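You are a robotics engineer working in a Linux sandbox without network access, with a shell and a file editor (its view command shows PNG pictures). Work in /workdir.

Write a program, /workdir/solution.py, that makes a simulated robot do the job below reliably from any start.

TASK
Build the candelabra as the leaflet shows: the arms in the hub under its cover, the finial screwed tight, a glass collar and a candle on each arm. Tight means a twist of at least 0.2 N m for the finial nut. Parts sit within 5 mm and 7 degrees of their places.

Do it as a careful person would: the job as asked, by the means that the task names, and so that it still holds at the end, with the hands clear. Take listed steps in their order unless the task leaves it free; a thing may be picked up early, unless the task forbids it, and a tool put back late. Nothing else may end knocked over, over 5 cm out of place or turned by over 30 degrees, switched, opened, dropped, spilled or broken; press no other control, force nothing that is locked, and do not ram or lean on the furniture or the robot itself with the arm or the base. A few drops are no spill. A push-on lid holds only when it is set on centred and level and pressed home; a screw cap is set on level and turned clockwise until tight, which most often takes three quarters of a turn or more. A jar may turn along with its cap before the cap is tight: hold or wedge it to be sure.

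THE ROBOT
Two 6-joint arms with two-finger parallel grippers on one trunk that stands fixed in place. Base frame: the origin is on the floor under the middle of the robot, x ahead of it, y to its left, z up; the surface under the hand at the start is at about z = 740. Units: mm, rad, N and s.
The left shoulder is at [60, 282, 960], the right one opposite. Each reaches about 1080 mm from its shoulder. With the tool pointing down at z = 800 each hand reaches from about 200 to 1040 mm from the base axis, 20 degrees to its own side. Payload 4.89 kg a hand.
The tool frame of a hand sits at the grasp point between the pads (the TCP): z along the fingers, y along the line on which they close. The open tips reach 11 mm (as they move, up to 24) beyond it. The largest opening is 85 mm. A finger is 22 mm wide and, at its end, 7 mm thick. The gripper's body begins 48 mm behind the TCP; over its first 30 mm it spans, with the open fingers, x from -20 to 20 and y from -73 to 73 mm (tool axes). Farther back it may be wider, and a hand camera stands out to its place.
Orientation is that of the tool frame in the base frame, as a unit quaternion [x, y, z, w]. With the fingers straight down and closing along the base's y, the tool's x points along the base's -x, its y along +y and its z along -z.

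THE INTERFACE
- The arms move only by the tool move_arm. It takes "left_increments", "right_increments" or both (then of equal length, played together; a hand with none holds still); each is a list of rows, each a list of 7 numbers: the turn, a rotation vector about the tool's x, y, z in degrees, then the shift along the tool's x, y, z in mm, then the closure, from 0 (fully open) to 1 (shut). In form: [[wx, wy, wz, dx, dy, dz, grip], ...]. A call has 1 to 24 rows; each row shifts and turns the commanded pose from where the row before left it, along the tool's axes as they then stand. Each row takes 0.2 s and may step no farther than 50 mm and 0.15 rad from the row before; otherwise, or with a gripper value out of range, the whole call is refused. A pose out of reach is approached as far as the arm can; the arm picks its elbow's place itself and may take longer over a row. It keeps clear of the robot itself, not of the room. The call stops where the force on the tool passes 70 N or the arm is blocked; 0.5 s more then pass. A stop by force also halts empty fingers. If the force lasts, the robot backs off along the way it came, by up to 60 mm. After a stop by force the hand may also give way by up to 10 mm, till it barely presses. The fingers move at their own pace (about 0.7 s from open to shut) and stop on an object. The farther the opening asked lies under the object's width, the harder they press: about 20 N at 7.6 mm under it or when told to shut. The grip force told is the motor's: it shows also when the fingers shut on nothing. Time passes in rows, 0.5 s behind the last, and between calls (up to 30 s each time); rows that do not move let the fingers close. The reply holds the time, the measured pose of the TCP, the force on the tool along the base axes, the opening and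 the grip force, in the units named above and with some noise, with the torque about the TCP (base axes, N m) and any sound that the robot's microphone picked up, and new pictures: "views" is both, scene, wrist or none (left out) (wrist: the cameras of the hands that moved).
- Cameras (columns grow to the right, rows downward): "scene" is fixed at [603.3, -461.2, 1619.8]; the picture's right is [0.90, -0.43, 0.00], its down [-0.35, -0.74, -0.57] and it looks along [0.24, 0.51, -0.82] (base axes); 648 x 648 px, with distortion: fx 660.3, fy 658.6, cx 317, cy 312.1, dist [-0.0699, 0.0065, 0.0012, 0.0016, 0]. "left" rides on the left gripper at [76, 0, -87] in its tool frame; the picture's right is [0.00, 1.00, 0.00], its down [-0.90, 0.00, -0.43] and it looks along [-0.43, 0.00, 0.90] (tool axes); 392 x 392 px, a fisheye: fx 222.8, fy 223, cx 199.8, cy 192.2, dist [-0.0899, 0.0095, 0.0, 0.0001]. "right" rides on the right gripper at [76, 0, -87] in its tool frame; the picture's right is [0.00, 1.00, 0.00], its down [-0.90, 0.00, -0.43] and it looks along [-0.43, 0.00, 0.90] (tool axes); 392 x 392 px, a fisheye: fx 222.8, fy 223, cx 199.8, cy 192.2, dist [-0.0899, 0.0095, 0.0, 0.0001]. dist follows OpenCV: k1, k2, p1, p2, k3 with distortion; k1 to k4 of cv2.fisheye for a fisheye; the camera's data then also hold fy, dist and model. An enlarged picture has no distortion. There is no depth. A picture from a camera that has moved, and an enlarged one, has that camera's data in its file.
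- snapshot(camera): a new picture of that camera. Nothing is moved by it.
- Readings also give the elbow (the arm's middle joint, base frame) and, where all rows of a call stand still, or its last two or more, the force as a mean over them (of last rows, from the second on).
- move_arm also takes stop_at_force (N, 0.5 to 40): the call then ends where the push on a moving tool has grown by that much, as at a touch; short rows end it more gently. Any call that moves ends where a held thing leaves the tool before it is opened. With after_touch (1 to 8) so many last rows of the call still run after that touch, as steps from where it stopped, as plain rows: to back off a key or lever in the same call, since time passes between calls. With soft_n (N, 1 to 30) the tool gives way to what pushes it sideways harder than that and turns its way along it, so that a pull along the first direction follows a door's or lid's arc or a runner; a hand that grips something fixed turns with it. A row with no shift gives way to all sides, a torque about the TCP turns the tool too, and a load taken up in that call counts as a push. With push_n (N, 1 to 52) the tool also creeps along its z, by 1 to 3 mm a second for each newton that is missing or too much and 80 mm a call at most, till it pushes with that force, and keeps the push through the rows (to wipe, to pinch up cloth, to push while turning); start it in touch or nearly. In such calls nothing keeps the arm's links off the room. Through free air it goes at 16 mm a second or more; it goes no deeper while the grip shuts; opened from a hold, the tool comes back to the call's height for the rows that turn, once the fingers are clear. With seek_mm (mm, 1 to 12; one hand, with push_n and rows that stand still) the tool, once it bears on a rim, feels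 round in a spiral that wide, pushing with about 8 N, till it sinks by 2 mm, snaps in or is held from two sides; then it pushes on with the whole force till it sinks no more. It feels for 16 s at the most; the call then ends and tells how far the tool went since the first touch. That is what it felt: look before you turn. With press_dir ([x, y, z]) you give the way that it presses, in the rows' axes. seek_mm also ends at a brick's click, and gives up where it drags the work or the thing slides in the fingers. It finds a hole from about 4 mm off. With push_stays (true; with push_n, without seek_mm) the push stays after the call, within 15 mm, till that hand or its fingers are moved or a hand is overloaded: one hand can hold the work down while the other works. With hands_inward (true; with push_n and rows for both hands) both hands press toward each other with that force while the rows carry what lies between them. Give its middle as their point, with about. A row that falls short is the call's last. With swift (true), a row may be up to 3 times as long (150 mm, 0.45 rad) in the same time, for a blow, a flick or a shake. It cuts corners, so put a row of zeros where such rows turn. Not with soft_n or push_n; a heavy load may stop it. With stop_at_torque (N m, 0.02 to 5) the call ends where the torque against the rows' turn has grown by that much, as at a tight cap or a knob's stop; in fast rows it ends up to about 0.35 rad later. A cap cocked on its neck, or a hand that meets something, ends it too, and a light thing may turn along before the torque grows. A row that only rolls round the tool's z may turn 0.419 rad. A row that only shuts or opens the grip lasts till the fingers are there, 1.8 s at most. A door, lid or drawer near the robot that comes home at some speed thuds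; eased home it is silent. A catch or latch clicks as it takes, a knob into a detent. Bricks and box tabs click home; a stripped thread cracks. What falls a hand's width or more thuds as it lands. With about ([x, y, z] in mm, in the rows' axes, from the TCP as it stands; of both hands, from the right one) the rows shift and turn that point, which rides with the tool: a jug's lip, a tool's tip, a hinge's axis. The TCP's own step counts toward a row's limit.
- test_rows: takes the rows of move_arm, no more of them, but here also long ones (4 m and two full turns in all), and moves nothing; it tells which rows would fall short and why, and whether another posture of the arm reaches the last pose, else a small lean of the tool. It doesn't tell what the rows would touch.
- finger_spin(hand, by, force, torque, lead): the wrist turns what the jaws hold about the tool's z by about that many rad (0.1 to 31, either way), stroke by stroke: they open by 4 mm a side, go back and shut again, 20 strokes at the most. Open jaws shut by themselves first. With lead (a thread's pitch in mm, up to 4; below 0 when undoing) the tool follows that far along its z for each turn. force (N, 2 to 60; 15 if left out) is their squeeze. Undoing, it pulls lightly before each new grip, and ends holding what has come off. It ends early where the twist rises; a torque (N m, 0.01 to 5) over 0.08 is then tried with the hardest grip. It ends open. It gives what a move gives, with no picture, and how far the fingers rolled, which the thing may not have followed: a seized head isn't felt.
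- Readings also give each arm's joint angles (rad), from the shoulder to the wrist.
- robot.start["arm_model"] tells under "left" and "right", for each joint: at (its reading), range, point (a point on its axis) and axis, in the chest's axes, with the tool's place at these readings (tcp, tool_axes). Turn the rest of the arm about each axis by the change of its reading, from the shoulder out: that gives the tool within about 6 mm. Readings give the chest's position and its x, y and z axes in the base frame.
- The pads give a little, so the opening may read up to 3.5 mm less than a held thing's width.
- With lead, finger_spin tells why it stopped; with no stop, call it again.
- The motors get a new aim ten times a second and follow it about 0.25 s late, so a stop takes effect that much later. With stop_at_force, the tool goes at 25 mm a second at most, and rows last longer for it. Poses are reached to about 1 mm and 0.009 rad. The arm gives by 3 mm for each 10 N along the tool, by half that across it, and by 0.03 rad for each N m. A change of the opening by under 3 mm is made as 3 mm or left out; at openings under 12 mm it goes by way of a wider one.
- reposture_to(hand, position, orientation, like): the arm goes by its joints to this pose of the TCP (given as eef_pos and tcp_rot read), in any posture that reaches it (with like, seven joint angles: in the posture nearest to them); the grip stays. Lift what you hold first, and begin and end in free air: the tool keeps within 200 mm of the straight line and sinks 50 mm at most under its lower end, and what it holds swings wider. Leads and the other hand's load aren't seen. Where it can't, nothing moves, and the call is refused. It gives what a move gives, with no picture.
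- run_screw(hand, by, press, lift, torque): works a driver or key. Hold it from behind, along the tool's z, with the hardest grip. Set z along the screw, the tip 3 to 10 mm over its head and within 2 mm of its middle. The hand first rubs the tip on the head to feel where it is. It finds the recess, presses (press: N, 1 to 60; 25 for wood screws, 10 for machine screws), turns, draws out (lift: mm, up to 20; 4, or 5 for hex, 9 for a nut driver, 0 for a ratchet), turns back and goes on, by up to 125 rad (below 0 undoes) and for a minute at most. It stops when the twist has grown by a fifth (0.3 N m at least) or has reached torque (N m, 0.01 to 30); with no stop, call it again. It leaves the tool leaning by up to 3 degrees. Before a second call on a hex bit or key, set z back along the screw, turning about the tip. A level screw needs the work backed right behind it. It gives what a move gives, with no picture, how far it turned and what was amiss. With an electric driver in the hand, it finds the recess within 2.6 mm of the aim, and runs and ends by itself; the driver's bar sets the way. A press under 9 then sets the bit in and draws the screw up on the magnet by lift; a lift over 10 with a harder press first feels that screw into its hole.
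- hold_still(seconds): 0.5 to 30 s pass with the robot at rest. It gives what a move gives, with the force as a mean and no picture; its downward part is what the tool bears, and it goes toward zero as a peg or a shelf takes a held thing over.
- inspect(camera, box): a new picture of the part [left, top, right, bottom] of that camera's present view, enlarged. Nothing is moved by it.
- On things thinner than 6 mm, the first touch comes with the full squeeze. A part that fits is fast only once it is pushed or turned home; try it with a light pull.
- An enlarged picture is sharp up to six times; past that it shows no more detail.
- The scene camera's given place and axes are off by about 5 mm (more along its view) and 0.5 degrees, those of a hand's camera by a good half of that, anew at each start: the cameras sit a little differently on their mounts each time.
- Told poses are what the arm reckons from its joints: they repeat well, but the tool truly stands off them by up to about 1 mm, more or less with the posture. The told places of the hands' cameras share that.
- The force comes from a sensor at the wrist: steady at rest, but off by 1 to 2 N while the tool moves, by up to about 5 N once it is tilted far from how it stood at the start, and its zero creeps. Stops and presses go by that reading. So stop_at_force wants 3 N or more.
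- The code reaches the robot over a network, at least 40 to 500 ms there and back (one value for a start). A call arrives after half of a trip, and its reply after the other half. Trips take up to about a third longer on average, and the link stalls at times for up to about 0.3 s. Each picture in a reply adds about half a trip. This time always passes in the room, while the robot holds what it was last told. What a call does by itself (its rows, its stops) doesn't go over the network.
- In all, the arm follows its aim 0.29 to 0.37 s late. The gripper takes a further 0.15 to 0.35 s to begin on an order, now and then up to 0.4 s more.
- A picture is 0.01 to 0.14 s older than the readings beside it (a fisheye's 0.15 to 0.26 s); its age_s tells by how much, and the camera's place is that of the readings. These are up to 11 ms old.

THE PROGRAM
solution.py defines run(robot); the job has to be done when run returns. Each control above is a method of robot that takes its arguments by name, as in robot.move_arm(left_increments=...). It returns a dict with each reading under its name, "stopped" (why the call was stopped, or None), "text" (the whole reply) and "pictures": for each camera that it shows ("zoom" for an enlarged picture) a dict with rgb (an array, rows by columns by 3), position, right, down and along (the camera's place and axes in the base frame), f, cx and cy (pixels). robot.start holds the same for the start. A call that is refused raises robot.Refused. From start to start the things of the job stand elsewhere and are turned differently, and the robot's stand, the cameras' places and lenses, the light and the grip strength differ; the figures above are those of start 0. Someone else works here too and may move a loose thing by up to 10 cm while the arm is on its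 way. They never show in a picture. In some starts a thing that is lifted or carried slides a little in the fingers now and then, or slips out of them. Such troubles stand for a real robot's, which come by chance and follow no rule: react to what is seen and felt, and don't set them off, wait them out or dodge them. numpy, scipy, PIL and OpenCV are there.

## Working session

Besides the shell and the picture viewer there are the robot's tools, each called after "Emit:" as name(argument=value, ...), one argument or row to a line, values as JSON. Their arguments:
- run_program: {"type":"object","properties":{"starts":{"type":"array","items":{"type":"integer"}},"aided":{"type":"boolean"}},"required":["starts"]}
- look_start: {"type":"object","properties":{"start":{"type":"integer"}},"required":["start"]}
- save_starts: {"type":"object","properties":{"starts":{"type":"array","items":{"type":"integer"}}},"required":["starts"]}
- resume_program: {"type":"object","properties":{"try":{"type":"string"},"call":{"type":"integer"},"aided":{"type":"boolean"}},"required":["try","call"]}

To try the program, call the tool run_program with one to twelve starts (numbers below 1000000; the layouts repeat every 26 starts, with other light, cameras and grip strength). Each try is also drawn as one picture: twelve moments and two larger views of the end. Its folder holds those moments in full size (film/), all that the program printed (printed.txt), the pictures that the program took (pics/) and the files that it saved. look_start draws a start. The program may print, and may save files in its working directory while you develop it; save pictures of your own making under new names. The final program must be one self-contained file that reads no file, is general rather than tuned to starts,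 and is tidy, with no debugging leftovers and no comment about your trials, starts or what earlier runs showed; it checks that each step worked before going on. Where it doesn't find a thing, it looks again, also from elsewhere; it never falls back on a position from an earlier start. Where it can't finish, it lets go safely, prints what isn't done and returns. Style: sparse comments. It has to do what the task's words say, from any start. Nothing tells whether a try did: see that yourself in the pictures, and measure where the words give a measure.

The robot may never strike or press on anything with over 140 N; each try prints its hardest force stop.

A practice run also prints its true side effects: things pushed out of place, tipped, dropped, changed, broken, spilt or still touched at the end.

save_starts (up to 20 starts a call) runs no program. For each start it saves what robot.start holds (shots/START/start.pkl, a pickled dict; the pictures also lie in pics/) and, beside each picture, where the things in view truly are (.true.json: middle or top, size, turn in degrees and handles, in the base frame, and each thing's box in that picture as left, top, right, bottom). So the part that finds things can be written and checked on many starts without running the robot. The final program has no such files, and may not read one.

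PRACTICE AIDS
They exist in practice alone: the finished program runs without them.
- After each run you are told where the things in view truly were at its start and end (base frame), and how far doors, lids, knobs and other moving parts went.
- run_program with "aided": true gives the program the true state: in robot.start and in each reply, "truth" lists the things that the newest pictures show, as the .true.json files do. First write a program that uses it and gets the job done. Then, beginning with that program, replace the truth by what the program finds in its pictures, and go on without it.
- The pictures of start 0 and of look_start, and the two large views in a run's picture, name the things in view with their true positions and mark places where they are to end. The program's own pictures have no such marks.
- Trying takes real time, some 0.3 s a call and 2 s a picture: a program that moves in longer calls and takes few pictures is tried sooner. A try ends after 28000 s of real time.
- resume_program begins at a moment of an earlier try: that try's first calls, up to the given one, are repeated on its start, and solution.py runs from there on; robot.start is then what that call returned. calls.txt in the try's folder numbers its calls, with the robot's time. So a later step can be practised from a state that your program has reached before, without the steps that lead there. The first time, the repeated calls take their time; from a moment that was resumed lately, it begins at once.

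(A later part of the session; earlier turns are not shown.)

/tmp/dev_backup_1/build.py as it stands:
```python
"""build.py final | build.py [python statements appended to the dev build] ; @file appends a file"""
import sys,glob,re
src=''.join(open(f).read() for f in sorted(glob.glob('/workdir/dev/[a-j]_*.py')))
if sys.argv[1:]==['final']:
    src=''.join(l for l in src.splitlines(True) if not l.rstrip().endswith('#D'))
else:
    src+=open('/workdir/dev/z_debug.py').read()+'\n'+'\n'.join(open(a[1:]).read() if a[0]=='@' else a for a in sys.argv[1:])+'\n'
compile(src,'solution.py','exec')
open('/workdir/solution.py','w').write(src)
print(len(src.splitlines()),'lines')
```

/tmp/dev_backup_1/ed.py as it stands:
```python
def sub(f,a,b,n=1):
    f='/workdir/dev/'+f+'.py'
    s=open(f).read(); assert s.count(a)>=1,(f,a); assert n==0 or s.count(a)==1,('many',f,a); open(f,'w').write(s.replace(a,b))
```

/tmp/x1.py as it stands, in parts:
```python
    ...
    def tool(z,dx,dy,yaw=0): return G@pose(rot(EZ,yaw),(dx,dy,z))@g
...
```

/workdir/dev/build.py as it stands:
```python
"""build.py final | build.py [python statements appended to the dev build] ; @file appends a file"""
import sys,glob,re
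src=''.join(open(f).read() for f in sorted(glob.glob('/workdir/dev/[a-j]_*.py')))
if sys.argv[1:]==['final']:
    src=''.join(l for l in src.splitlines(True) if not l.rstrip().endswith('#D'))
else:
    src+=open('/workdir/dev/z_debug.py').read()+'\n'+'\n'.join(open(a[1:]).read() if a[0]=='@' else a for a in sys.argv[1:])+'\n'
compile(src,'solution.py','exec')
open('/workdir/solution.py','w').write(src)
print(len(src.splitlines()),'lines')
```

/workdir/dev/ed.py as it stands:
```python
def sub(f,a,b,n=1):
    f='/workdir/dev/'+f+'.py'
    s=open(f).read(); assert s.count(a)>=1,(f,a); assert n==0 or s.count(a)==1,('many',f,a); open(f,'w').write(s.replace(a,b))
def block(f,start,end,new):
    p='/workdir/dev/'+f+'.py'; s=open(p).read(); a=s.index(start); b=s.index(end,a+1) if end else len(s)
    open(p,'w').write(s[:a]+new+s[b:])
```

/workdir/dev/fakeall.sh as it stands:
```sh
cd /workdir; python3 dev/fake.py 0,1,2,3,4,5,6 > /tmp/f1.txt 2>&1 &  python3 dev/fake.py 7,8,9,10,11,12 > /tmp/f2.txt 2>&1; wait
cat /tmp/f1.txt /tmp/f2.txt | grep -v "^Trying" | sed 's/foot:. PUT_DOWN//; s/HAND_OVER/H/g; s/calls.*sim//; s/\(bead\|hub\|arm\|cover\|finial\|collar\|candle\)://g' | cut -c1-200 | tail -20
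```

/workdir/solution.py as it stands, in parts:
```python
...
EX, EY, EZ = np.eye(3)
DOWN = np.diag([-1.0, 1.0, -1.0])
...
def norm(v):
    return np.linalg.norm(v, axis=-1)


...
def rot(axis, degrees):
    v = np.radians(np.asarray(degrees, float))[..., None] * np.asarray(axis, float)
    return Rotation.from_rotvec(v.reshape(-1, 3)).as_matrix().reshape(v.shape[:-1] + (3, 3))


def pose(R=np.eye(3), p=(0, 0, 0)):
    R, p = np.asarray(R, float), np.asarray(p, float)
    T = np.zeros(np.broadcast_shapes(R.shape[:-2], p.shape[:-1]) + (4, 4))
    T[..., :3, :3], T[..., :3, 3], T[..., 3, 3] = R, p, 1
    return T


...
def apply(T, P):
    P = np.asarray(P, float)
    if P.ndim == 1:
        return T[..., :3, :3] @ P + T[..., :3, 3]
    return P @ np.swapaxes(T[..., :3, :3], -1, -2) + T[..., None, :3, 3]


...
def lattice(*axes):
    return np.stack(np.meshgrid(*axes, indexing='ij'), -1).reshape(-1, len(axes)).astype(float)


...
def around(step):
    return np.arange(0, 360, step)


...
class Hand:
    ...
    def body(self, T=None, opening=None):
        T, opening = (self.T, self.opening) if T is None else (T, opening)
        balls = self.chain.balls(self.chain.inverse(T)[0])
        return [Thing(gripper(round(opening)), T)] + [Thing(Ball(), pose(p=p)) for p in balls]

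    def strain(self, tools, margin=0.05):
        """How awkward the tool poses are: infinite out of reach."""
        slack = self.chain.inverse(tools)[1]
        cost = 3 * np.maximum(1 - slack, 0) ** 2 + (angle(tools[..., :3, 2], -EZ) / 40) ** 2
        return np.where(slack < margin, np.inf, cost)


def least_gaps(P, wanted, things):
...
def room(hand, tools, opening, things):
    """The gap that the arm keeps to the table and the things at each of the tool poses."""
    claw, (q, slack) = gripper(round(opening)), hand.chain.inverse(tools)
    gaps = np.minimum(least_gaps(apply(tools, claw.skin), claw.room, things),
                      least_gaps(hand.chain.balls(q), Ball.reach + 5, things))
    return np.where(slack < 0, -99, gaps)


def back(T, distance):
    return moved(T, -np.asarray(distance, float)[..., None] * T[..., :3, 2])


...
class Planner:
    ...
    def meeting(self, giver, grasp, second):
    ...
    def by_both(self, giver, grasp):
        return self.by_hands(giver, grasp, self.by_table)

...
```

Emit:
run_program(
  starts=[38,32,33,35,52,53,54,57,60,62],
  aided=true,
)

```text
start 38: the program ran to its end; ended at 1347 s after 542 calls; force stops 0; side effects: none; picture: runs/028_start38/film.png
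truly, at the start (base frame, mm): candelabra foot middle [854.0, 81.0, 821.0], turned -155.0 degrees; glass bead middle [660.0, 289.0, 763.0], turned 28.0 degrees; hub cover middle [724.0, -118.0, 759.0], turned 113.0 degrees; arm hub middle [881.0, 240.0, 769.0], turned -160.0 degrees; candelabra arm middle [657.0, 458.0, 753.0], turned -68.0 degrees; glass collar middle [678.0, -321.0, 756.0], turned 149.0 degrees; short candle middle [890.0, -139.0, 795.0], turned -88.0 degrees; candelabra arm middle [831.0, 401.0, 784.0], turned -93.0 degrees; glass collar middle [807.0, -217.0, 758.0], turned -88.0 degrees; short candle middle [892.0, -214.0, 795.0], turned -88.0 degrees; candelabra arm middle [916.0, 399.0, 769.0], turned 144.0 degrees; glass collar middle [772.0, -302.0, 758.0], turned 103.0 degrees; short candle middle [894.0, -289.0, 795.0], turned -88.0 degrees; finial nut middle [953.0, -106.0, 753.0], turned -125.0 degrees; parts board middle [828.0, 349.0, 754.0], turned -93.0 degrees; parts board middle [807.0, -217.0, 752.0], turned -88.0 degrees
truly, at the end (base frame, mm): candelabra foot middle [687.0, 79.0, 821.0], turned -140.0 degrees; glass bead middle [687.0, 79.0, 803.0], turned 14.0 degrees; hub cover middle [687.0, 80.0, 878.0], turned 132.0 degrees; arm hub middle [687.0, 79.0, 847.0], turned 154.0 degrees; candelabra arm middle [658.0, 20.0, 861.0], turned -116.0 degrees; glass collar middle [786.0, 86.0, 874.0], turned -41.0 degrees; short candle middle [788.0, 86.0, 917.0], turned -131.0 degrees; candelabra arm middle [753.0, 84.0, 861.0], turned 4.0 degrees; glass collar middle [643.0, -10.0, 874.0], turned -70.0 degrees; short candle middle [631.0, 162.0, 917.0], turned -54.0 degrees; candelabra arm middle [650.0, 133.0, 861.0],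 turned 124.0 degrees; glass collar middle [631.0, 162.0, 874.0], turned 141.0 degrees; short candle middle [643.0, -11.0, 917.0], turned -72.0 degrees; finial nut middle [687.0, 79.0, 910.0], turned -118.0 degrees; parts board middle [828.0, 349.0, 754.0], turned -93.0 degrees
BUILT 14 1735s

start 32: the program ran to its end; ended at 1309 s after 578 calls; force stops 0; side effects: none; picture: runs/028_start32/film.png
truly, at the start (base frame, mm): candelabra foot middle [856.0, 233.0, 821.0], turned 44.0 degrees; glass bead middle [719.0, 413.0, 771.0], turned 25.0 degrees; hub cover middle [742.0, 10.0, 759.0], turned -91.0 degrees; arm hub middle [821.0, 441.0, 769.0], turned -146.0 degrees; candelabra arm middle [703.0, 546.0, 777.0], turned -51.0 degrees; glass collar middle [684.0, -88.0, 755.0], turned 166.0 degrees; short candle middle [907.0, 22.0, 795.0], turned -91.0 degrees; candelabra arm middle [808.0, 569.0, 784.0], turned -93.0 degrees; glass collar middle [820.0, -52.0, 758.0], turned -91.0 degrees; short candle middle [905.0, -53.0, 795.0], turned -91.0 degrees; candelabra arm middle [932.0, 658.0, 772.0], turned -83.0 degrees; glass collar middle [781.0, -143.0, 758.0], turned -3.0 degrees; short candle middle [904.0, -128.0, 795.0], turned -91.0 degrees; finial nut middle [658.0, 0.0, 753.0], turned -121.0 degrees; parts board middle [820.0, -52.0, 752.0], turned -91.0 degrees
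truly, at the end (base frame, mm): candelabra foot middle [688.0, 211.0, 821.0], turned 45.0 degrees; glass bead middle [688.0, 210.0, 803.0], turned 10.0 degrees; hub cover middle [688.0, 211.0, 878.0], turned -72.0 degrees; arm hub middle [688.0, 211.0, 847.0], turned 148.0 degrees; candelabra arm middle [754.0, 209.0, 861.0], turned -2.0 degrees; glass collar middle [788.0, 208.0, 874.0], turned -149.0 degrees; short candle middle [635.0, 126.0, 917.0], turned -127.0 degrees; candelabra arm middle [656.0, 269.0, 861.0], turned 119.0 degrees; glass collar middle [635.0, 126.0, 874.0], turned -78.0 degrees; short candle middle [640.0, 299.0, 917.0], turned -74.0 degrees; candelabra arm middle [653.0, 155.0, 861.0], turned -122.0 degrees; glass collar middle [641.0, 298.0, 874.0], turned 27.0 degrees; short candle middle [789.0, 208.0, 917.0], turned -136.0 degrees; finial nut middle [688.0, 211.0, 910.0], turned -53.0 degrees; parts board middle [805.0, 518.0, 754.0], turned -93.0 degrees
BUILT 14 1810s

start 33: the program ran to its end; ended at 1099 s after 498 calls; force stops 0; side effects: none; picture: runs/028_start33/film.png
truly, at the start (base frame, mm): candelabra foot middle [861.0, 119.0, 821.0], turned 76.0 degrees; glass bead middle [752.0, 287.0, 771.0], turned -98.0 degrees; hub cover middle [678.0, -85.0, 759.0], turned 114.0 degrees; arm hub middle [841.0, 321.0, 769.0], turned -146.0 degrees; candelabra arm middle [689.0, 492.0, 777.0], turned -27.0 degrees; glass collar middle [694.0, -234.0, 758.0], turned 85.0 degrees; short candle middle [877.0, -71.0, 795.0], turned -89.0 degrees; candelabra arm middle [809.0, 453.0, 784.0], turned -90.0 degrees; glass collar middle [787.0, -138.0, 758.0], turned -168.0 degrees; short candle middle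 [879.0, -146.0, 795.0], turned -89.0 degrees; candelabra arm middle [914.0, 469.0, 777.0], turned -153.0 degrees; glass collar middle [787.0, -256.0, 758.0], turned -175.0 degrees; short candle middle [880.0, -221.0, 795.0], turned -89.0 degrees; finial nut middle [955.0, -88.0, 753.0], turned 164.0 degrees; parts board middle [809.0, 401.0, 754.0], turned -90.0 degrees; parts board middle [794.0, -148.0, 752.0], turned -89.0 degrees
truly, at the end (base frame, mm): candelabra foot middle [686.0, 108.0, 821.0], turned 63.0 degrees; glass bead middle [687.0, 108.0, 803.0], turned -113.0 degrees; hub cover middle [687.0, 108.0, 878.0], turned 128.0 degrees; arm hub middle [686.0, 108.0, 847.0], turned 148.0 degrees; candelabra arm middle [752.0, 106.0, 861.0], turned -2.0 degrees; glass collar middle [786.0, 105.0, 874.0], turned 128.0 degrees; short candle middle [787.0, 104.0, 917.0], turned -106.0 degrees; candelabra arm middle [655.0, 166.0, 861.0], turned 118.0 degrees; glass collar middle [633.0, 23.0, 874.0], turned -155.0 degrees; short candle middle [639.0, 197.0, 917.0], turned -46.0 degrees; candelabra arm middle [651.0, 52.0, 861.0], turned -122.0 degrees; glass collar middle [639.0, 196.0, 874.0], turned -148.0 degrees; short candle middle [632.0, 22.0, 917.0], turned -62.0 degrees; finial nut middle [686.0, 108.0, 910.0], turned -128.0 degrees; parts board middle [809.0, 401.0, 754.0], turned -90.0 degrees
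BUILT 14 1595s

start 35: the program ran to its end; ended at 2155 s after 787 calls; force stops 0; side effects: none; picture: runs/028_start35/film.png
truly, at the start (base frame, mm): candelabra foot middle [861.0, 139.0, 821.0], turned -123.0 degrees; glass bead middle [789.0, 336.0, 771.0], turned -148.0 degrees; hub cover middle [669.0, -174.0, 759.0], turned 177.0 degrees; arm hub middle [912.0, 354.0, 769.0], turned -145.0 degrees; candelabra arm middle [611.0, 343.0, 749.0], turned -35.0 degrees; glass collar middle [770.0, -95.0, 758.0], turned -78.0 degrees; short candle middle [855.0, -87.0, 795.0], turned -78.0 degrees; candelabra arm middle [810.0, 477.0, 784.0], turned -94.0 degrees; glass collar middle [788.0, -178.0, 758.0], turned -78.0 degrees; short candle middle [871.0, -160.0, 795.0], turned -78.0 degrees; candelabra arm middle [976.0, 473.0, 771.0], turned -137.0 degrees; glass collar middle [806.0, -261.0, 758.0], turned -78.0 degrees; short candle middle [887.0, -234.0, 795.0], turned -78.0 degrees; finial nut middle [731.0, -288.0, 761.0], turned -124.0 degrees; parts board middle [788.0, -178.0, 752.0], turned -78.0 degrees
truly, at the end (base frame, mm): candelabra foot middle [690.0, 102.0, 821.0], turned -138.0 degrees; glass bead middle [690.0, 103.0, 803.0], turned -162.0 degrees; hub cover middle [690.0, 102.0, 878.0], turned -168.0 degrees; arm hub middle [690.0, 103.0, 847.0], turned 150.0 degrees; candelabra arm middle [656.0, 45.0, 861.0], turned -121.0 degrees; glass collar middle [789.0, 101.0, 874.0], turned -64.0 degrees; short candle middle [791.0, 102.0, 917.0], turned -63.0 degrees; candelabra arm middle [756.0, 102.0, 861.0], turned -1.0 degrees; glass collar middle [640.0, 188.0, 874.0], turned -49.0 degrees; short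 candle middle [639.0, 189.0, 917.0], turned -44.0 degrees; candelabra arm middle [657.0, 159.0, 861.0], turned 120.0 degrees; glass collar middle [640.0, 17.0, 874.0], turned -47.0 degrees; short candle middle [638.0, 15.0, 917.0], turned -60.0 degrees; finial nut middle [690.0, 102.0, 910.0], turned -57.0 degrees; parts board middle [806.0, 426.0, 754.0], turned -94.0 degrees
Trying again, as the hub slipped out of the fingers.
Trying again, as the arm slipped out of the fingers.
Trying again, as the arm slipped out of the fingers.
Trying again, as the arm slipped out of the fingers.
Trying again, as the fingers did not close well on the collar.
BUILT 14 2272s

start 52: the program ran to its end; ended at 1565 s after 622 calls; force stops 0; side effects: none; picture: runs/028_start52/film.png
truly, at the start (base frame, mm): candelabra foot middle [866.0, 149.0, 821.0], turned -130.0 degrees; glass bead middle [736.0, 297.0, 771.0], turned -71.0 degrees; hub cover middle [657.0, -151.0, 756.0], turned 37.0 degrees; arm hub middle [893.0, 303.0, 769.0], turned -147.0 degrees; candelabra arm middle [628.0, 431.0, 756.0], turned 120.0 degrees; glass collar middle [769.0, -82.0, 758.0], turned 180.0 degrees; short candle middle [873.0, -89.0, 795.0], turned -80.0 degrees; candelabra arm middle [786.0, 451.0, 784.0], turned -91.0 degrees; glass collar middle [823.0, -183.0, 758.0], turned -94.0 degrees; short candle middle [886.0, -163.0, 795.0], turned -80.0 degrees; candelabra arm middle [940.0, 435.0, 755.0], turned -75.0 degrees; glass collar middle [818.0, -261.0, 758.0], turned -80.0 degrees; short candle middle [900.0, -237.0, 795.0], turned -80.0 degrees; finial nut middle [727.0, -262.0, 761.0], turned 56.0 degrees; parts board middle [785.0, 399.0, 754.0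], turned -91.0 degrees; parts board middle [803.0, -178.0, 752.0], turned -80.0 degrees
truly, at the end (base frame, mm): candelabra foot middle [685.0, 101.0, 821.0], turned -130.0 degrees; glass bead middle [685.0, 100.0, 803.0], turned -86.0 degrees; hub cover middle [684.0, 101.0, 878.0], turned 50.0 degrees; arm hub middle [685.0, 101.0, 847.0], turned 152.0 degrees; candelabra arm middle [649.0, 157.0, 861.0], turned 122.0 degrees; glass collar middle [785.0, 105.0, 874.0], turned -163.0 degrees; short candle middle [786.0, 105.0, 917.0], turned -92.0 degrees; candelabra arm middle [751.0, 104.0, 861.0], turned 2.0 degrees; glass collar middle [638.0, 13.0, 874.0], turned -77.0 degrees; short candle middle [631.0, 186.0, 917.0], turned -63.0 degrees; candelabra arm middle [654.0, 43.0, 861.0], turned -118.0 degrees; glass collar middle [631.0, 185.0, 874.0], turned -45.0 degrees; short candle middle [638.0, 13.0, 917.0], turned -58.0 degrees; finial nut middle [685.0, 101.0, 910.0], turned 159.0 degrees; parts board middle [785.0, 399.0, 754.0], turned -91.0 degrees
Trying again, as the arm slipped out of the fingers.
Trying again, as the finial is not where it was.
Trying again, as the collar slipped out of the fingers.
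BUILT 14 1837s

start 53: the program ran to its end; ended at 1113 s after 518 calls; force stops 0; side effects: none; picture: runs/028_start53/film.png
truly, at the start (base frame, mm): candelabra foot middle [886.0, 91.0, 821.0], turned 177.0 degrees; glass bead middle [653.0, 580.0, 763.0], turned -90.0 degrees; hub cover middle [732.0, -266.0, 759.0], turned 47.0 degrees; arm hub middle [650.0, 285.0, 765.0], turned -71.0 degrees; candelabra arm middle [669.0, 447.0, 756.0], turned -126.0 degrees; glass collar middle [964.0, -273.0, 750.0], turned -117.0 degrees; short candle middle [895.0, -80.0, 795.0], turned -90.0 degrees; candelabra arm middle [796.0, 454.0, 784.0], turned -90.0 degrees; glass collar middle [819.0, -139.0, 758.0], turned 47.0 degrees; short candle middle [895.0, -155.0, 795.0], turned -90.0 degrees; candelabra arm middle [913.0, 307.0, 777.0], turned 84.0 degrees; glass collar middle [810.0, -240.0, 758.0], turned -90.0 degrees; short candle middle [895.0, -230.0, 795.0], turned -90.0 degrees; finial nut middle [832.0, -64.0, 761.0], turned -126.0 degrees; parts board middle [810.0, -155.0, 752.0], turned -90.0 degrees; parts board middle [795.0, 403.0, 754.0], turned -90.0 degrees
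truly, at the end (base frame, mm): candelabra foot middle [687.0, 70.0, 821.0], turned 161.0 degrees; glass bead middle [687.0, 71.0, 803.0], turned -120.0 degrees; hub cover middle [688.0, 71.0, 878.0], turned 77.0 degrees; arm hub middle [688.0, 71.0, 847.0], turned -90.0 degrees; candelabra arm middle [655.0, 13.0, 861.0], turned -120.0 degrees; glass collar middle [639.0, -16.0, 874.0], turned -103.0 degrees; short candle middle [789.0, 72.0, 917.0], turned -113.0 degrees; candelabra arm middle [754.0, 72.0, 861.0], turned 0.0 degrees; glass collar middle [636.0, 157.0, 874.0], turned 79.0 degrees; short candle middle [636.0, 157.0, 917.0], turned -60.0 degrees; candelabra arm middle [654.0, 127.0, 861.0], turned 121.0 degrees; glass collar middle [788.0, 72.0, 874.0], turned -45.0 degrees; short candle middle [638.0, -18.0, 917.0], turned -68.0 degrees; finial nut middle [687.0, 70.0, 910.0], turned -176.0 degrees; parts board middle [795.0, 403.0, 754.0], turned -90.0 degrees
BUILT 14 1621s

start 54: the program ran to its end; ended at 1190 s after 551 calls; force stops 0; side effects: none; picture: runs/028_start54/film.png
truly, at the start (base frame, mm): candelabra foot middle [873.0, 99.0, 821.0], turned -35.0 degrees; glass bead middle [642.0, 343.0, 764.0], turned 89.0 degrees; hub cover middle [697.0, -198.0, 759.0], turned -61.0 degrees; arm hub middle [838.0, 306.0, 769.0], turned 140.0 degrees; candelabra arm middle [728.0, 539.0, 756.0], turned 139.0 degrees; glass collar middle [782.0, -58.0, 758.0], turned -8.0 degrees; short candle middle [905.0, -105.0, 795.0], turned -94.0 degrees; candelabra arm middle [795.0, 435.0, 761.0], turned 65.0 degrees; glass collar middle [816.0, -174.0, 758.0], turned -94.0 degrees; short candle middle [901.0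, -179.0, 795.0], turned -94.0 degrees; candelabra arm middle [939.0, 481.0, 777.0], turned -179.0 degrees; glass collar middle [788.0, -253.0, 758.0], turned -78.0 degrees; short candle middle [896.0, -254.0, 795.0], turned -94.0 degrees; finial nut middle [698.0, -273.0, 761.0], turned 127.0 degrees; parts board middle [816.0, -174.0, 752.0], turned -94.0 degrees; parts board middle [819.0, 413.0, 754.0], turned -87.0 degrees
truly, at the end (base frame, mm): candelabra foot middle [684.0, 129.0, 821.0], turned -21.0 degrees; glass bead middle [684.0, 129.0, 803.0], turned 176.0 degrees; hub cover middle [683.0, 129.0, 878.0], turned -46.0 degrees; arm hub middle [684.0, 129.0, 847.0], turned 151.0 degrees; candelabra arm middle [649.0, 185.0, 861.0], turned 122.0 degrees; glass collar middle [784.0, 131.0, 874.0], turned 8.0 degrees; short candle middle [635.0, 40.0, 917.0], turned -73.0 degrees; candelabra arm middle [652.0, 71.0, 861.0], turned -119.0 degrees; glass collar middle [635.0, 42.0, 874.0], turned -78.0 degrees; short candle middle [631.0, 214.0, 917.0], turned -81.0 degrees; candelabra arm middle [750.0, 130.0, 861.0], turned 1.0 degrees; glass collar middle [631.0, 213.0, 874.0], turned -32.0 degrees; short candle middle [784.0, 131.0, 917.0], turned -78.0 degrees; finial nut middle [684.0, 129.0, 910.0], turned -137.0 degrees; parts board middle [819.0, 413.0, 754.0], turned -87.0 degrees
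BUILT 14 1682s

start 57: the program ran to its end; ended at 1371 s after 612 calls; force stops 0; side effects: none; picture: runs/028_start57/film.png
truly, at the start (base frame, mm): candelabra foot middle [848.0, -100.0, 821.0], turned 140.0 degrees; glass bead middle [665.0, 108.0, 763.0], turned -25.0 degrees; hub cover middle [656.0, -390.0, 755.0], turned -40.0 degrees; arm hub middle [660.0, 322.0, 761.0], turned 180.0 degrees; candelabra arm middle [1001.0, 269.0, 753.0], turned -120.0 degrees; glass collar middle [808.0, -246.0, 758.0], turned -172.0 degrees; short candle middle [891.0, -271.0, 795.0], turned -92.0 degrees; candelabra arm middle [810.0, 301.0, 770.0], turned -128.0 degrees; glass collar middle [804.0, -343.0, 758.0], turned -92.0 degrees; short candle middle [889.0, -346.0, 795.0], turned -92.0 degrees; candelabra arm middle [793.0, 196.0, 761.0], turned -100.0 degrees; glass collar middle [781.0, -436.0, 758.0], turned 30.0 degrees; short candle middle [886.0, -421.0, 795.0], turned -92.0 degrees; finial nut middle [956.0, -245.0, 753.0], turned -113.0 degrees; parts board middle [804.0, -343.0, 752.0], turned -92.0 degrees; parts board middle [827.0, 226.0, 754.0], turned -91.0 degrees
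truly, at the end (base frame, mm): candelabra foot middle [689.0, -80.0, 821.0], turned 156.0 degrees; glass bead middle [689.0, -80.0, 803.0], turned -29.0 degrees; hub cover middle [689.0, -80.0, 878.0], turned -8.0 degrees; arm hub middle [689.0, -80.0, 847.0], turned 151.0 degrees; candelabra arm middle [658.0, -138.0, 861.0], turned -119.0 degrees; glass collar middle [642.0, -167.0, 874.0], turned -171.0 degrees; short candle middle [641.0, -169.0, 917.0], turned -83.0 degrees; candelabra arm middle [755.0, -78.0, 861.0], turned 1.0 degrees; glass collar middle [637.0, 5.0, 874.0], turned -60.0 degrees; short candle middle [637.0, 6.0, 917.0], turned -58.0 degrees; candelabra arm middle [655.0, -24.0, 861.0], turned 121.0 degrees; glass collar middle [789.0, -78.0, 874.0], turned 62.0 degrees; short candle middle [790.0, -77.0, 917.0], turned -60.0 degrees; finial nut middle [689.0, -80.0, 910.0], turned -146.0 degrees; parts board middle [804.0, -343.0, 752.0], turned -92.0 degrees
Trying again, as the bead is not where it was.
Trying again, as there is no clear way for the left arm.
Trying again, as there is no clear way for the left arm.
BUILT 14 1821s

start 60: the program ran to its end; ended at 1452 s after 563 calls; force stops 0; side effects: none; picture: runs/028_start60/film.png
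truly, at the start (base frame, mm): candelabra foot middle [868.0, 85.0, 821.0], turned 101.0 degrees; glass bead middle [722.0, 479.0, 771.0], turned -159.0 degrees; hub cover middle [669.0, -132.0, 756.0], turned 85.0 degrees; arm hub middle [945.0, 268.0, 766.0], turned 83.0 degrees; candelabra arm middle [650.0, 408.0, 753.0], turned -109.0 degrees; glass collar middle [659.0, -278.0, 751.0], turned 111.0 degrees; short candle middle [895.0, -130.0, 795.0], turned -90.0 degrees; candelabra arm middle [827.0, 410.0, 784.0], turned -99.0 degrees; glass collar middle [837.0, -191.0, 758.0], turned 76.0 degrees; short candle middle [895.0, -205.0, 795.0], turned -90.0 degrees; candelabra arm middle [669.0, 287.0, 756.0], turned -139.0 degrees; glass collar middle [831.0, -288.0, 758.0], turned 10.0 degrees; short candle middle [895.0, -280.0, 795.0], turned -90.0 degrees; finial nut middle [718.0, -198.0, 761.0], turned -168.0 degrees; parts board middle [819.0, 359.0, 754.0], turned -99.0 degrees; parts board middle [810.0, -205.0, 752.0], turned -90.0 degrees
truly, at the end (base frame, mm): candelabra foot middle [686.0, 61.0, 821.0], turned 102.0 degrees; glass bead middle [685.0, 61.0, 803.0], turned 156.0 degrees; hub cover middle [685.0, 60.0, 878.0], turned 99.0 degrees; arm hub middle [686.0, 61.0, 847.0], turned 33.0 degrees; candelabra arm middle [650.0, 116.0, 861.0], turned 123.0 degrees; glass collar middle [786.0, 66.0, 874.0], turned 129.0 degrees; short candle middle [788.0, 66.0, 917.0], turned -101.0 degrees; candelabra arm middle [752.0, 64.0, 861.0], turned 3.0 degrees; glass collar middle [642.0, -29.0, 874.0], turned 95.0 degrees; short candle middle [642.0, -29.0, 917.0], turned -71.0 degrees; candelabra arm middle [657.0, 1.0, 861.0], turned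 -117.0 degrees; glass collar middle [632.0, 144.0, 874.0], turned 43.0 degrees; short candle middle [631.0, 145.0, 917.0], turned -56.0 degrees; finial nut middle [686.0, 61.0, 910.0], turned -144.0 degrees; parts board middle [819.0, 359.0, 754.0], turned -99.0 degrees
Trying again, as the hub is not where it was.
BUILT 14 1787s

start 62: the program ran to its end; ended at 1252 s after 524 calls; force stops 0; side effects: none; picture: runs/028_start62/film.png
truly, at the start (base frame, mm): candelabra foot middle [840.0, 154.0, 821.0], turned 20.0 degrees; glass bead middle [656.0, 350.0, 763.0], turned 43.0 degrees; hub cover middle [664.0, -87.0, 756.0], turned 174.0 degrees; arm hub middle [947.0, 343.0, 766.0], turned -12.0 degrees; candelabra arm middle [728.0, 466.0, 784.0], turned -91.0 degrees; glass collar middle [942.0, -81.0, 754.0], turned -176.0 degrees; short candle middle [888.0, -92.0, 795.0], turned -87.0 degrees; candelabra arm middle [784.0, 471.0, 769.0], turned -134.0 degrees; glass collar middle [807.0, -172.0, 758.0], turned -87.0 degrees; short candle middle [892.0, -167.0, 795.0], turned -87.0 degrees; candelabra arm middle [890.0, 466.0, 784.0], turned -90.0 degrees; glass collar middle [812.0, -257.0, 758.0], turned -87.0 degrees; short candle middle [897.0, -242.0, 795.0], turned -87.0 degrees; finial nut middle [733.0, -278.0, 761.0], turned 83.0 degrees; parts board middle [807.0, -172.0, 752.0], turned -87.0 degrees; parts board middle [810.0, 415.0, 754.0], turned -90.0 degrees
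truly, at the end (base frame, mm): candelabra foot middle [686.0, 119.0, 821.0], turned 5.0 degrees; glass bead middle [686.0, 119.0, 803.0], turned 29.0 degrees; hub cover middle [686.0, 119.0, 878.0], turned 116.0 degrees; arm hub middle [686.0, 119.0, 847.0], turned -90.0 degrees; candelabra arm middle [752.0, 119.0, 861.0], turned 0.0 degrees; glass collar middle [636.0, 32.0, 874.0], turned -116.0 degrees; short candle middle [787.0, 119.0, 917.0], turned -18.0 degrees; candelabra arm middle [653.0, 62.0, 861.0], turned -120.0 degrees; glass collar middle [785.0, 118.0, 874.0], turned -26.0 degrees; short candle middle [635.0, 206.0, 917.0], turned -75.0 degrees; candelabra arm middle [653.0, 176.0, 861.0], turned 120.0 degrees; glass collar middle [636.0, 205.0, 874.0], turned -42.0 degrees; short candle middle [636.0, 32.0, 917.0], turned -60.0 degrees; finial nut middle [686.0, 119.0, 910.0], turned -58.0 degrees; parts board middle [810.0, 415.0, 754.0], turned -90.0 degrees
BUILT 14 1665s
```

```bash
cd /workdir; python3 dev/digest.py 028 2>&1 | grep -v " spin " | cut -c1-150
```

```text
== 028_start32
40 168s examined bead 0.37
61 567s examined arm 0.25 0.25 0.08
 120   701s lowered 42.5 [0.0 -0.6 -1.0] [0.0 -0.0 -0.05]
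158 769s examined arm 0.23 0.23 0.24
 180   824s lowered 25.0 [-0.1 -0.6 -0.9] [0.0 0.1 0.00]
193 853s examined arm 0.22 0.22 0.14
 209   901s load arm False 0.1 0.2 [0.6 -0.7 0.17]
 214   914s measured arm 0.2 [-0.3 -0.3 2.6] [-0.0 -5.5 0.01]
233 964s examined arm 0.24 0.24 0.24
 248  1013s load arm False 0.1 0.1 [-0.1 -0.2 -0.19]
 286  1095s lowered 31.3 [0.9 -0.4 -1.6] [-0.0 -0.0 0.00]
 287  1098s lowered 32.0 [1.1 -0.3 -0.1] [0.1 -0.0 0.00]
 325  1206s load finial False 0.3 0.3 [-0.0 -0.0 -0.03]
 364  1484s tracked arm True [-0.4 -0.4 -0.0] [0.0 -0.0 0.38] 0.22
 458  1633s load candle False 0.2 0.4 [-0.3 0.6 -0.20]
 495  1695s load candle False 0.3 0.4 [-0.3 -0.6 -0.27]
519 1737s examined candle 0.30 0.31 0.30
 534  1761s load candle False 0.1 0.3 [-3.3 0.2 -2.09]
 540  1770s measured candle 0.4 [-0.0 0.5 2.0] [0.1 -6.7 -0.01]
 559  1791s review candle [-0.4 -3.5 1.47] 0.37
 559  1792s review collar [0.8 -0.6 -2.35] 0.28
 559  1792s review collar [-0.4 0.0 -2.66] 0.35
 559  1792s review collar [-0.3 -0.6 -2.75] 0.14
 565  1797s tracked arm True [-0.0 -0.4 0.0] [-0.0 0.0 -0.74] 0.20
 565  1797s tracked arm True [-0.5 -0.1 -0.6] [-0.7 -0.1 0.77] 0.19
 565  1798s tracked arm True [-0.0 0.3 -0.2] [0.3 0.1 0.81] 0.15
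571 1804s examined on 
 577  1808s review candle [1.1 2.2 1.26] 0.37
 577  1808s review collar [0.3 0.3 -1.45] 0.21
{'cbead': 0.4, 'chub': 0.43, 'marm': 0.24, 'carm': 0.27, 'ccover': 0.43, 'mfinial': 0.3, 'cfinial': 0.27, 'ccollar': 0.31, 'mcandle': 0.32, 'ccandle':
== 028_start33
 158   708s lowered 25.3 [0.0 -0.1 -1.2] [0.0 0.0 0.01]
 191   779s lowered 25.3 [-0.3 0.0 -1.3] [0.0 -0.0 0.02]
 217   824s tracked hub False [0.0 0.0 0.0] [0.0 0.0 0.00] 0.00
 392  1431s confirm collar [-0.7 -0.5 1.9] [2.8 -8.5 0.43] 0.34
 410  1457s load candle False 0.2 0.4 [-0.8 -0.0 -0.51]
 497  1593s review candle [-0.2 -0.6 0.77] 0.23
{'cbead': 0.46, 'chub': 0.53, 'marm': 0.33, 'carm': 0.25, 'ccover': 0.55, 'mfinial': 0.52, 'cfinial': 0.38, 'ccollar': 0.34, 'mcandle': 0.3, 'ccandle'
== 028_start35
52 435s examined arm 0.24 0.24 0.24
67 581s examined arm 
73 621s examined arm 0.11
76 640s examined arm 0.09
82 677s examined arm 
88 717s examined arm 
94 751s examined arm 0.16 0.16
97 771s examined arm 0.12 0.12
133 844s examined arm 0.28 0.27 0.06
 191   959s lowered 101.9 [-0.2 1.3 -2.0] [0.0 -0.0 -0.01]
 213  1003s TROUBLE the hub slipped out of the fingers
 243  1059s lowered 76.3 [0.3 0.1 -1.4] [0.0 0.0 0.00]
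 245  1070s lowered 2.7 [0.4 -0.7 1.2] [-0.0 0.0 0.01]
 266  1118s TROUBLE the arm slipped out of the fingers
283 1153s examined arm 0.27 0.27 0.05
 290  1182s recheck [0.1 0.2 0.16] 0.24
 318  1253s lowered 27.8 [-0.2 -0.3 0.8] [0.0 0.0 0.00]
 319  1256s lowered 27.8 [0.5 0.3 1.0] [-0.0 0.0 0.00]
 320  1266s sought [-0.6 1.4 1.5 1.00] stopped in row 3 (right hand): it sank and bears again, or is held from two sides; the commanded pose is now th
332 1296s examined arm 0.26 0.26 0.26
 345  1328s TROUBLE the arm slipped out of the fingers
362 1363s examined arm 0.18 0.18 0.06
 374  1399s TROUBLE the arm slipped out of the fingers
391 1434s examined arm 0.26 0.26 0.07
 394  1448s    truth arm at [1024.7 368.9 752.7] err [-1.2 -2.0 -0.24] tilt 89.44 90 yaw 106.08 107.00  <- examined arm
 418  1507s load arm False 0.1 0.2 [1.4 0.3 1.63]
 423  1515s tracked hub True [-0.6 2.5 0.3] [0.0 0.0 -0.63] 0.27
443 1556s examined arm 0.29 0.28 0.18
 472  1635s load arm False 0.2 0.3 [1.0 0.3 0.32]
 478  1647s measured arm 0.2 [-0.2 0.2 2.2] [0.1 -5.1 0.01]
 485  1664s lowered 25.0 [-0.2 -0.4 0.7] [-0.0 -0.0 0.01]
 590  1968s TROUBLE the fingers did not close well on the collar
 658  2070s load collar False 0.4 0.5 [0.0 0.2 0.07]
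 694  2124s load candle False 0.2 0.3 [-0.5 0.1 -0.34]
 762  2236s load candle False 0.2 0.3 [0.1 0.3 0.08]
 786  2270s review candle [-0.9 -0.7 0.13] 0.21
 786  2271s review candle [-0.3 -0.0 0.20] 0.22
 786  2271s review collar [0.4 -0.2 -2.83] 0.24
 786  2271s review collar [-1.2 0.2 -2.59] 0.22
{'cbead': 0.4, 'chub': 0.48, 'marm': 0.2, 'carm': 0.3, 'ccover': 0.51, 'mfinial': 0.42, 'cfinial': 0.33, 'ccollar': 0.56, 'mcollar': 0.49, 'mcandle': 
== 028_start38
 113   642s lowered 109.7 [0.6 -1.6 -2.4] [0.1 0.0 -0.05]
 145   701s confirm hub [0.5 0.2 1.8] [0.0 -0.4 -0.17] 0.55
 211   860s load arm False 0.2 0.3 [1.1 0.0 0.33]
 270  1003s lowered 26.2 [-0.1 -0.2 0.6] [0.0 -0.0 0.02]
 412  1530s confirm collar [-0.7 0.4 1.4] [-0.8 -6.1 0.04] 0.36
 436  1568s confirm collar [-1.0 0.1 1.7] [2.3 -7.2 0.24] 0.33
 517  1699s load candle False 0.1 0.3 [-1.3 0.4 -0.89]
{'cbead': 0.51, 'chub': 0.55, 'marm': 0.32, 'carm': 0.37, 'ccover': 0.52, 'mfinial': 0.43, 'cfinial': 0.33, 'ccollar': 0.33, 'mcandle': 0.41, 'ccandle
== 028_start52
 113   630s lowered 109.5 [0.0 -1.1 -1.3] [0.1 -0.0 0.04]
 140   675s lowered 12.4 [-0.3 -0.9 -1.3] [0.0 -0.1 0.00]
 145   682s confirm hub [-0.0 0.1 1.9] [0.0 -0.6 -0.51] 0.52
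 188   763s recheck [0.4 -0.1 0.13] 0.24
228 859s examined arm 0.27 0.27 0.07
 240   899s TROUBLE the arm slipped out of the fingers
258 935s examined arm 0.26 0.26 0.09
 294  1051s lowered 25.5 [0.5 0.2 -1.1] [-0.0 0.0 -0.01]
 337  1143s recheck [0.0 -0.2 0.00] 0.00
 337  1143s TROUBLE the finial is not where it was
344 1153s examined finial 0.06
 451  1586s TROUBLE the collar slipped out of the fingers
 562  1752s load candle False 0.3 0.4 [-0.5 0.3 -0.35]
 597  1804s load candle False 0.2 0.4 [-0.3 0.3 -0.23]
{'cbead': 0.51, 'chub': 0.52, 'marm': 0.29, 'carm': 0.28, 'ccover': 0.5, 'mfinial': 0.41, 'cfinial': 0.37, 'ccollar': 0.35, 'mcandle': 0.38, 'ccandle'
== 028_start53
 107   595s lowered 67.5 [0.9 -0.4 -2.0] [0.0 0.0 -0.04]
 212   797s recheck [0.2 0.3 -0.11] 0.24
 244   889s lowered 24.9 [-0.4 0.6 0.5] [-0.0 -0.0 0.01]
 493  1584s load candle False 0.2 0.4 [-0.3 0.2 -0.19]
 517  1619s review collar [-2.6 0.2 -0.86] 0.40
{'cbead': 0.48, 'chub': 0.56, 'marm': 0.28, 'carm': 0.25, 'ccover': 0.54, 'mfinial': 0.41, 'cfinial': 0.39, 'ccollar': 0.48, 'mcandle': 0.32, 'ccandle
== 028_start54
46 518s examined finial 0.07 0.04
 101   604s measured bead 0.2 [-0.3 0.3 0.6] [0.3 -5.5 -0.33]
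 101   604s    truth bead at [719.4 279.4 879.5] err [0.4 0.4 -0.42] tilt 80.04 76 yaw 164.46 163.00  <- measured bead
 114   628s lowered 119.5 [0.7 0.2 -3.0] [0.0 -0.0 0.08]
 146   684s confirm hub [0.0 0.1 1.7] [0.0 -0.5 -0.27] 0.48
 213   819s load arm False 0.1 0.1 [-0.0 0.1 -0.11]
 274   971s lowered 26.3 [-0.1 0.0 1.0] [0.0 -0.0 0.02]
 275   973s lowered 26.3 [0.3 0.1 0.6] [0.0 -0.0 0.01]
 276   982s sought [1.0 -0.6 0.1 1.00] stopped in row 3 (right hand): it sank and bears again, or is held from two sides; the commanded pose is now th
 303  1032s lowered 29.2 [0.9 0.3 -0.7] [0.0 0.0 0.02]
 495  1597s load candle False 0.2 0.3 [-0.1 0.7 -0.10]
{'mbead': 0.29, 'cbead': 0.38, 'chub': 0.48, 'marm': 0.25, 'carm': 0.29, 'ccover': 0.48, 'mfinial': 0.4, 'cfinial': 0.41, 'ccollar': 0.53, 'mcandle': 
== 028_start57
58 556s examined finial 0.08 0.08 0.03
 103   634s recheck [-0.0 2.4 -0.17] 0.01
 103   634s TROUBLE the bead is not where it was
110 642s examined bead 
 140   699s lowered 19.9 [0.0 -0.1 -0.6] [0.1 0.1 0.01]
 145   705s confirm bead [0.5 -0.2 1.5] [0.5 0.1 -0.00] 0.46
 167   740s lowered 2.1 [-0.6 0.2 1.0] [-0.0 -0.0 0.01]
 171   743s confirm hub [-0.0 0.0 1.9] [-0.0 -0.4 -0.27] 0.52
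 187   798s TROUBLE there is no clear way for the left arm
 188   820s TROUBLE there is no clear way for the left arm
296 1058s examined arm 0.29 0.28 0.10
 500  1663s confirm collar [-1.0 0.1 1.5] [-0.0 -7.4 -0.22] 0.34
 518  1688s load candle False 0.2 0.3 [-0.3 0.4 -0.20]
 586  1788s load candle False 0.2 0.3 [-0.0 -0.5 -0.03]
 610  1818s review candle [-0.6 1.5 1.20] 0.26
{'cbead': 0.46, 'chub': 0.52, 'marm': 0.29, 'carm': 0.35, 'ccover': 0.54, 'mfinial': 0.4, 'cfinial': 0.33, 'ccollar': 0.34, 'mcandle': 0.44, 'ccandle'
== 028_start60
 121   666s lowered 33.6 [1.3 -0.6 -0.8] [0.1 0.2 -0.04]
 136   691s recheck [2.3 0.2 0.16] 0.06
 136   691s TROUBLE the hub is not where it was
142 704s examined hub 0.07 0.05 0.05
 297  1079s lowered 24.6 [-0.8 -1.0 -0.7] [0.0 0.0 0.01]
 461  1632s confirm collar [-0.4 -0.2 1.8] [2.6 -6.7 0.31] 0.35
{'cbead': 0.48, 'chub': 0.6, 'marm': 0.28, 'carm': 0.31, 'ccover': 0.5, 'mfinial': 0.35, 'cfinial': 0.3, 'ccollar': 0.32, 'mcandle': 0.31, 'ccandle': 
== 028_start62
 139   659s lowered 63.2 [-0.4 0.5 -1.4] [-0.1 0.0 -0.01]
 144   670s confirm hub [0.1 0.5 1.5] [-0.0 -0.2 0.05] 0.62
 432  1516s load candle False 0.2 0.3 [-0.9 -0.0 -0.60]
 499  1624s load candle False 0.3 0.4 [-0.4 -0.1 -0.28]
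 523  1663s review candle [0.0 0.7 0.68] 0.23
{'cbead': 0.49, 'chub': 0.62, 'marm': 0.33, 'carm': 0.28, 'ccover': 0.45, 'mfinial': 0.47, 'cfinial': 0.33, 'ccollar': 0.47, 'mcandle': 0.31, 'ccandle
```

```bash
cd /workdir && awk '$1>=171 && $1<=225' runs/028_start57/log.txt | cut -c1-170; awk '$1>=570 && $1<=625' runs/028_start35/log.txt | cut -c1-170; awk '$1>=586 && $1<=592' runs/028_start35/trace.txt | cut -c1-250
```

```text
 171   743s confirm hub [-0.02 0.01 1.93] [-0.04 -0.49 -0.27] 0.52
 171   743s    truth hub at [689.08 -79.70 845.77] err [0.08 0.30 -1.23] tilt 0.00 0 yaw -0.00 150.00
 171   743s CHECKPOINT step 3 t= 354.70
 178   756s examined arm (([793.93 196.68 761.30], 85.60, 0.35), ([793.93 196.68 761.30], 85.60, 0.35), ([768.34 228.12 757.17], 79.81, 0.09))
 178   756s    truth arm at [793.93 196.68 761.30] err [0.93 0.68 0.30] tilt 85.60 85 yaw -100.29 -100.00
 178   759s take arm left (25, 0.50, 482) 51 9.23 90.00
 182   766s recheck [0.08 -0.13 0.24] 0.34
 185   771s gripped arm 25.60 [-0.70 -1.20 0.30] 34.50
 186   776s hand over left [757.83 -52.55 875.34] (11.50, 0.00, 11)
 187   798s TROUBLE there is no clear way for the left arm
 187   798s CHECKPOINT trouble 3 t= 391.00
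 187   799s hand over left [757.83 -52.55 875.34] (11.50, 0.00, 11)
 188   820s TROUBLE there is no clear way for the left arm
 188   820s CHECKPOINT trouble 3 t= 403.00
 188   820s put down arm [819.77 24.86 746.61]
 188   820s route arm 2 2 [793.82 -0.00 778.64] [859.00 195.89 868.39]
 192   833s down [820.48 25.82 746.71] [0.30 -0.40 0.30]
 201   845s examined arm (([809.73 301.20 770.29], 89.38, 0.38), ([804.59 304.89 756.73], 69.22, 0.10), ([840.31 294.65 762.01], 93.71, 0.08))
 201   845s    truth arm at [809.73 301.20 770.29] err [-0.27 0.20 0.29] tilt 89.38 90 yaw -127.47 -128.00
 201   848s take arm left (25, 1.10, 770) 51 7.96 90.00
 206   857s recheck [-0.07 -0.46 0.37] 0.30
 209   862s gripped arm 25.60 [0.70 0.40 0.80] 34.80
 210   864s hand over left [777.39 -99.24 875.47] (11.50, 0.00, 10)
 210   864s route arm 2 2 [809.66 -80.00 803.69] [820.00 300.74 915.98]
 218   890s measured arm 0.32 [0.40 -1.37 0.69] [0.45 0.53 -0.14]
 218   890s    truth arm at [822.09 -79.74 879.97] err [1.09 0.26 -0.03] tilt 44.58 45 yaw 30.52 30.00
 221   899s gripped arm 12.00 [0.80 -0.40 -1.00] 34.80
 224   907s set on arm right [708.18 -79.70 854.97] 29.50 0.08
 224   907s route arm 2 0 [754.68 -79.70 882.10] [819.23 -79.06 957.12]
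 575  1947s work [689.27 100.76 819.95] [-0.00 0.01 -0.92] 0.27
 575  1947s tracked arm True [-0.22 -0.11 -0.02] [-0.02 -0.01 0.38] 0.28
 575  1947s tracked arm True [0.06 0.86 -0.24] [-0.33 0.03 -0.61] 0.29
 575  1948s tracked arm True [0.02 -1.10 -0.08] [0.05 -0.09 0.74] 0.28
 575  1948s CHECKPOINT step 8 t= 1686.90
 584  1960s examined collar (([770.47 -94.94 758.33], 0.03, 0.64), ([770.47 -94.94 758.33], 0.03, 0.64), ([769.28 -95.31 756.28], 169.28, 0.08))
 584  1960s    truth collar at [770.47 -94.94 758.33] err [0.47 0.06 0.33] tilt 0.03 0 yaw -0.05 -78.00
 584  1960s take collar right (58, 0.00, (8, 345)) 84 14.97 15.00
 587  1963s recheck [-0.75 0.02 -0.17] 0.64
 590  1968s gripped collar 0.00 [0.10 0.10 0.80] 19.40
 590  1968s TROUBLE the fingers did not close well on the collar
 590  1968s CHECKPOINT trouble 8 t= 1723.20
 599  1980s examined collar (([798.12 -121.42 758.63], 0.01, 0.65), ([798.46 -121.08 759.46], 167.31, 0.16), ([784.64 -109.88 754.35], 24.59, 0.09))
 599  1980s    truth collar at [798.12 -121.42 758.63] err [0.12 0.58 0.63] tilt 0.01 0 yaw -179.97 -65.00
 599  1980s take collar right (58, 0.00, (8, 345)) 84 14.99 15.00
 602  1984s recheck [0.41 0.15 -0.28] 0.69
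 605  1988s gripped collar 55.70 [0.40 0.50 0.70] 26.30
 606  1990s set on collar right [789.35 100.74 864.03] 76 13.25
 606  1990s route collar 2 2 [793.35 -121.27 815.86] [798.54 101.05 971.96]
 609  1996s load collar True 0.60 0.61 [-0.07 0.05 -0.04]
 610  1997s tracked arm True [0.56 1.07 0.01] [0.01 -0.02 0.27] 0.45
 611  1999s CHECKPOINT hover 8 t= 1768.20
 612  2004s lowered -0.05 [0.70 0.80 1.70] [-0.11 0.04 0.02]
 616  2009s confirm collar [0.07 -0.04 -0.55] [0.30 -0.86 -0.00] 0.58
 616  2009s    truth collar at [790.27 101.99 874.04] err [1.27 0.99 0.04] tilt 2.11 2 yaw 179.99 -65.00
 616  2009s CHECKPOINT step 9 t= 1779.10
 623  2016s examined collar (([788.55 -178.37 757.91], 0.01, 0.66), ([788.55 -178.37 757.91], 0.01, 0.66), ([788.67 -178.35 763.54], 178.14, 0.17))
 623  2016s    truth collar at [788.55 -178.37 757.91] err [0.55 -0.37 -0.09] tilt 0.01 0 yaw 0.01 -78.00
 623  2017s take collar right (58, 0.00, (8, 345)) 84 14.99 15.00
586 t=1715.3 hold_still {'seconds': 0.5}   
587 t=1715.3 inspect {'camera': 'right'}   
588 t=1717.9 move_arm {'right_increments': 3} [775.8, -100.6, 794.2] [0.7, 0.2, 0.6] [-0.02, 0.1, 0.02] 85.1  right joints allow a turn about the tool's z of: [5.236, -0.873]
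589 t=1720.8 move_arm {'right_increments': 8, 'stop_at_force': 6} [772.5, -96.7, 773.6] [0.5, 0.2, 0.5] [-0.02, 0.07, 0.02] 85.1  right joints allow a turn about the tool's z of: [5.236, -0.873]
590 t=1723.2 move_arm {'right_increments': 1} [772.0, -97.0, 773.5] [0.1, 0.1, 0.8] [-0.01, 0.01, 0.0] 0.0  right joints allow a turn about the tool's z of: [5.236, -0.873]
591 t=1725.0 move_arm {'right_increments': 1} [772.1, -96.9, 773.8] [0.9, 0.3, 1.5] [0.0, 0.05, -0.01] 12.1  right joints allow a turn about the tool's z of: [5.236, -0.873]
592 t=1728.1 move_arm {'right_increments': 10, 'stop_at_force': 22} [781.3, -105.8, 821.8] [-0.2, 0.2, 0.3] [-0.02, -0.03, -0.02] 12.1  right joints allow a turn about the tool's z of: [5.236, -0.873]
```

```bash
cd /workdir && python3 - <<'E'
import sys; sys.path.insert(0,'/workdir/dev')
from ed import *
block('h_plan','    def meeting(self','    def by_both(','''    def meeting(self, giver, grasp, second):
        """A pose of the part in free air, if it can be not over the candelabra, where both hands can hold it."""
        shape, taker, a = self.thing.shape, giver.other, lattice(around(30), [0, 25, 45, 65, 85], around(30))
        R = rot(EZ, a[:, 0]) @ rot(EY, -a[:, 1]) @ DOWN @ rot(EZ, a[:, 2]) @ grasp.tool[:3, :3].T
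        P = lattice([720, 820], [-80, 40, 160, 280], [880, 960, 1040])
        poses = pose(R[:, None], P - (R @ shape.middle)[:, None]).reshape(-1, 4, 4)
        cost = giver.strain(poses @ grasp.tool) + taker.strain(poses @ second.tool) + poses[:, 2, 3] / 150
        cost += np.tile(norm((P - self.scout.built[0].middle)[:, :2]) < 115, len(R))
        for k in np.argsort(cost)[:min(np.isfinite(cost).sum(), 60)]:
            gives, takes = back(poses[k] @ grasp.tool, [0, 75]), back(poses[k] @ second.tool, [0, 75, 120])
            limbs = giver.body(gives[0], grasp.width)[1:]
            if (least_gaps(apply(poses[k, None], shape.skin), 0, self.things)[0] >= 24
                    and room(giver, gives, 85, self.things).min() >= 24
                    and room(taker, takes, 85, self.things + limbs).min() >= 24):
                return poses[k]
        return None

''')
E
sh dev/fakeall.sh; python3 dev/build.py final; grep -n "note\|#D\|truth\|open(" solution.py | head; grep -n "#" solution.py | grep -v "# ---"
```

```text
0 ok 14 16s  675  l l l l H l H r r H l r r r r r
1 ok 14 18s  702  l l l l l H r r H r r r l r r
2 ok 14 25s  722  l H l l l H l H r r H l r r r r r
3 ok 14 21s  700  l l l l H l H l r H l r r r r r
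4 ok 14 20s  760  l l l H <arm1/2 x712 z989> l H l H r r H l r r r r r
5 ok 14 24s  773  l H l l H l H l H r r H <finial1/2 x674 z925> r r r r r r
6 ok 14 14s  659  l l l l l <arm1/2 x654 z958> l r H l r r r r l
7 ok 14 15s  630  l l l l l r r H r r r r r r
8 ok 14 35s  737  l l l l H l H r r H r r r r r r
9 ok 14 16s  654  l l l l l H <arm2/2 x611 z948> r r H r r r r r r
10 ok 14 21s  665  l l l l l H r r H r r r r r r
11 ok 14 18s  655  l l l l l r r H l r r r r r
12 ok 14 16s  716  l l l l H l H r r H r r r r r r
2161 lines
1619:        if self.thing.name == 'hub':  # with one socket to the back, no cup stands out over the table's edge
```

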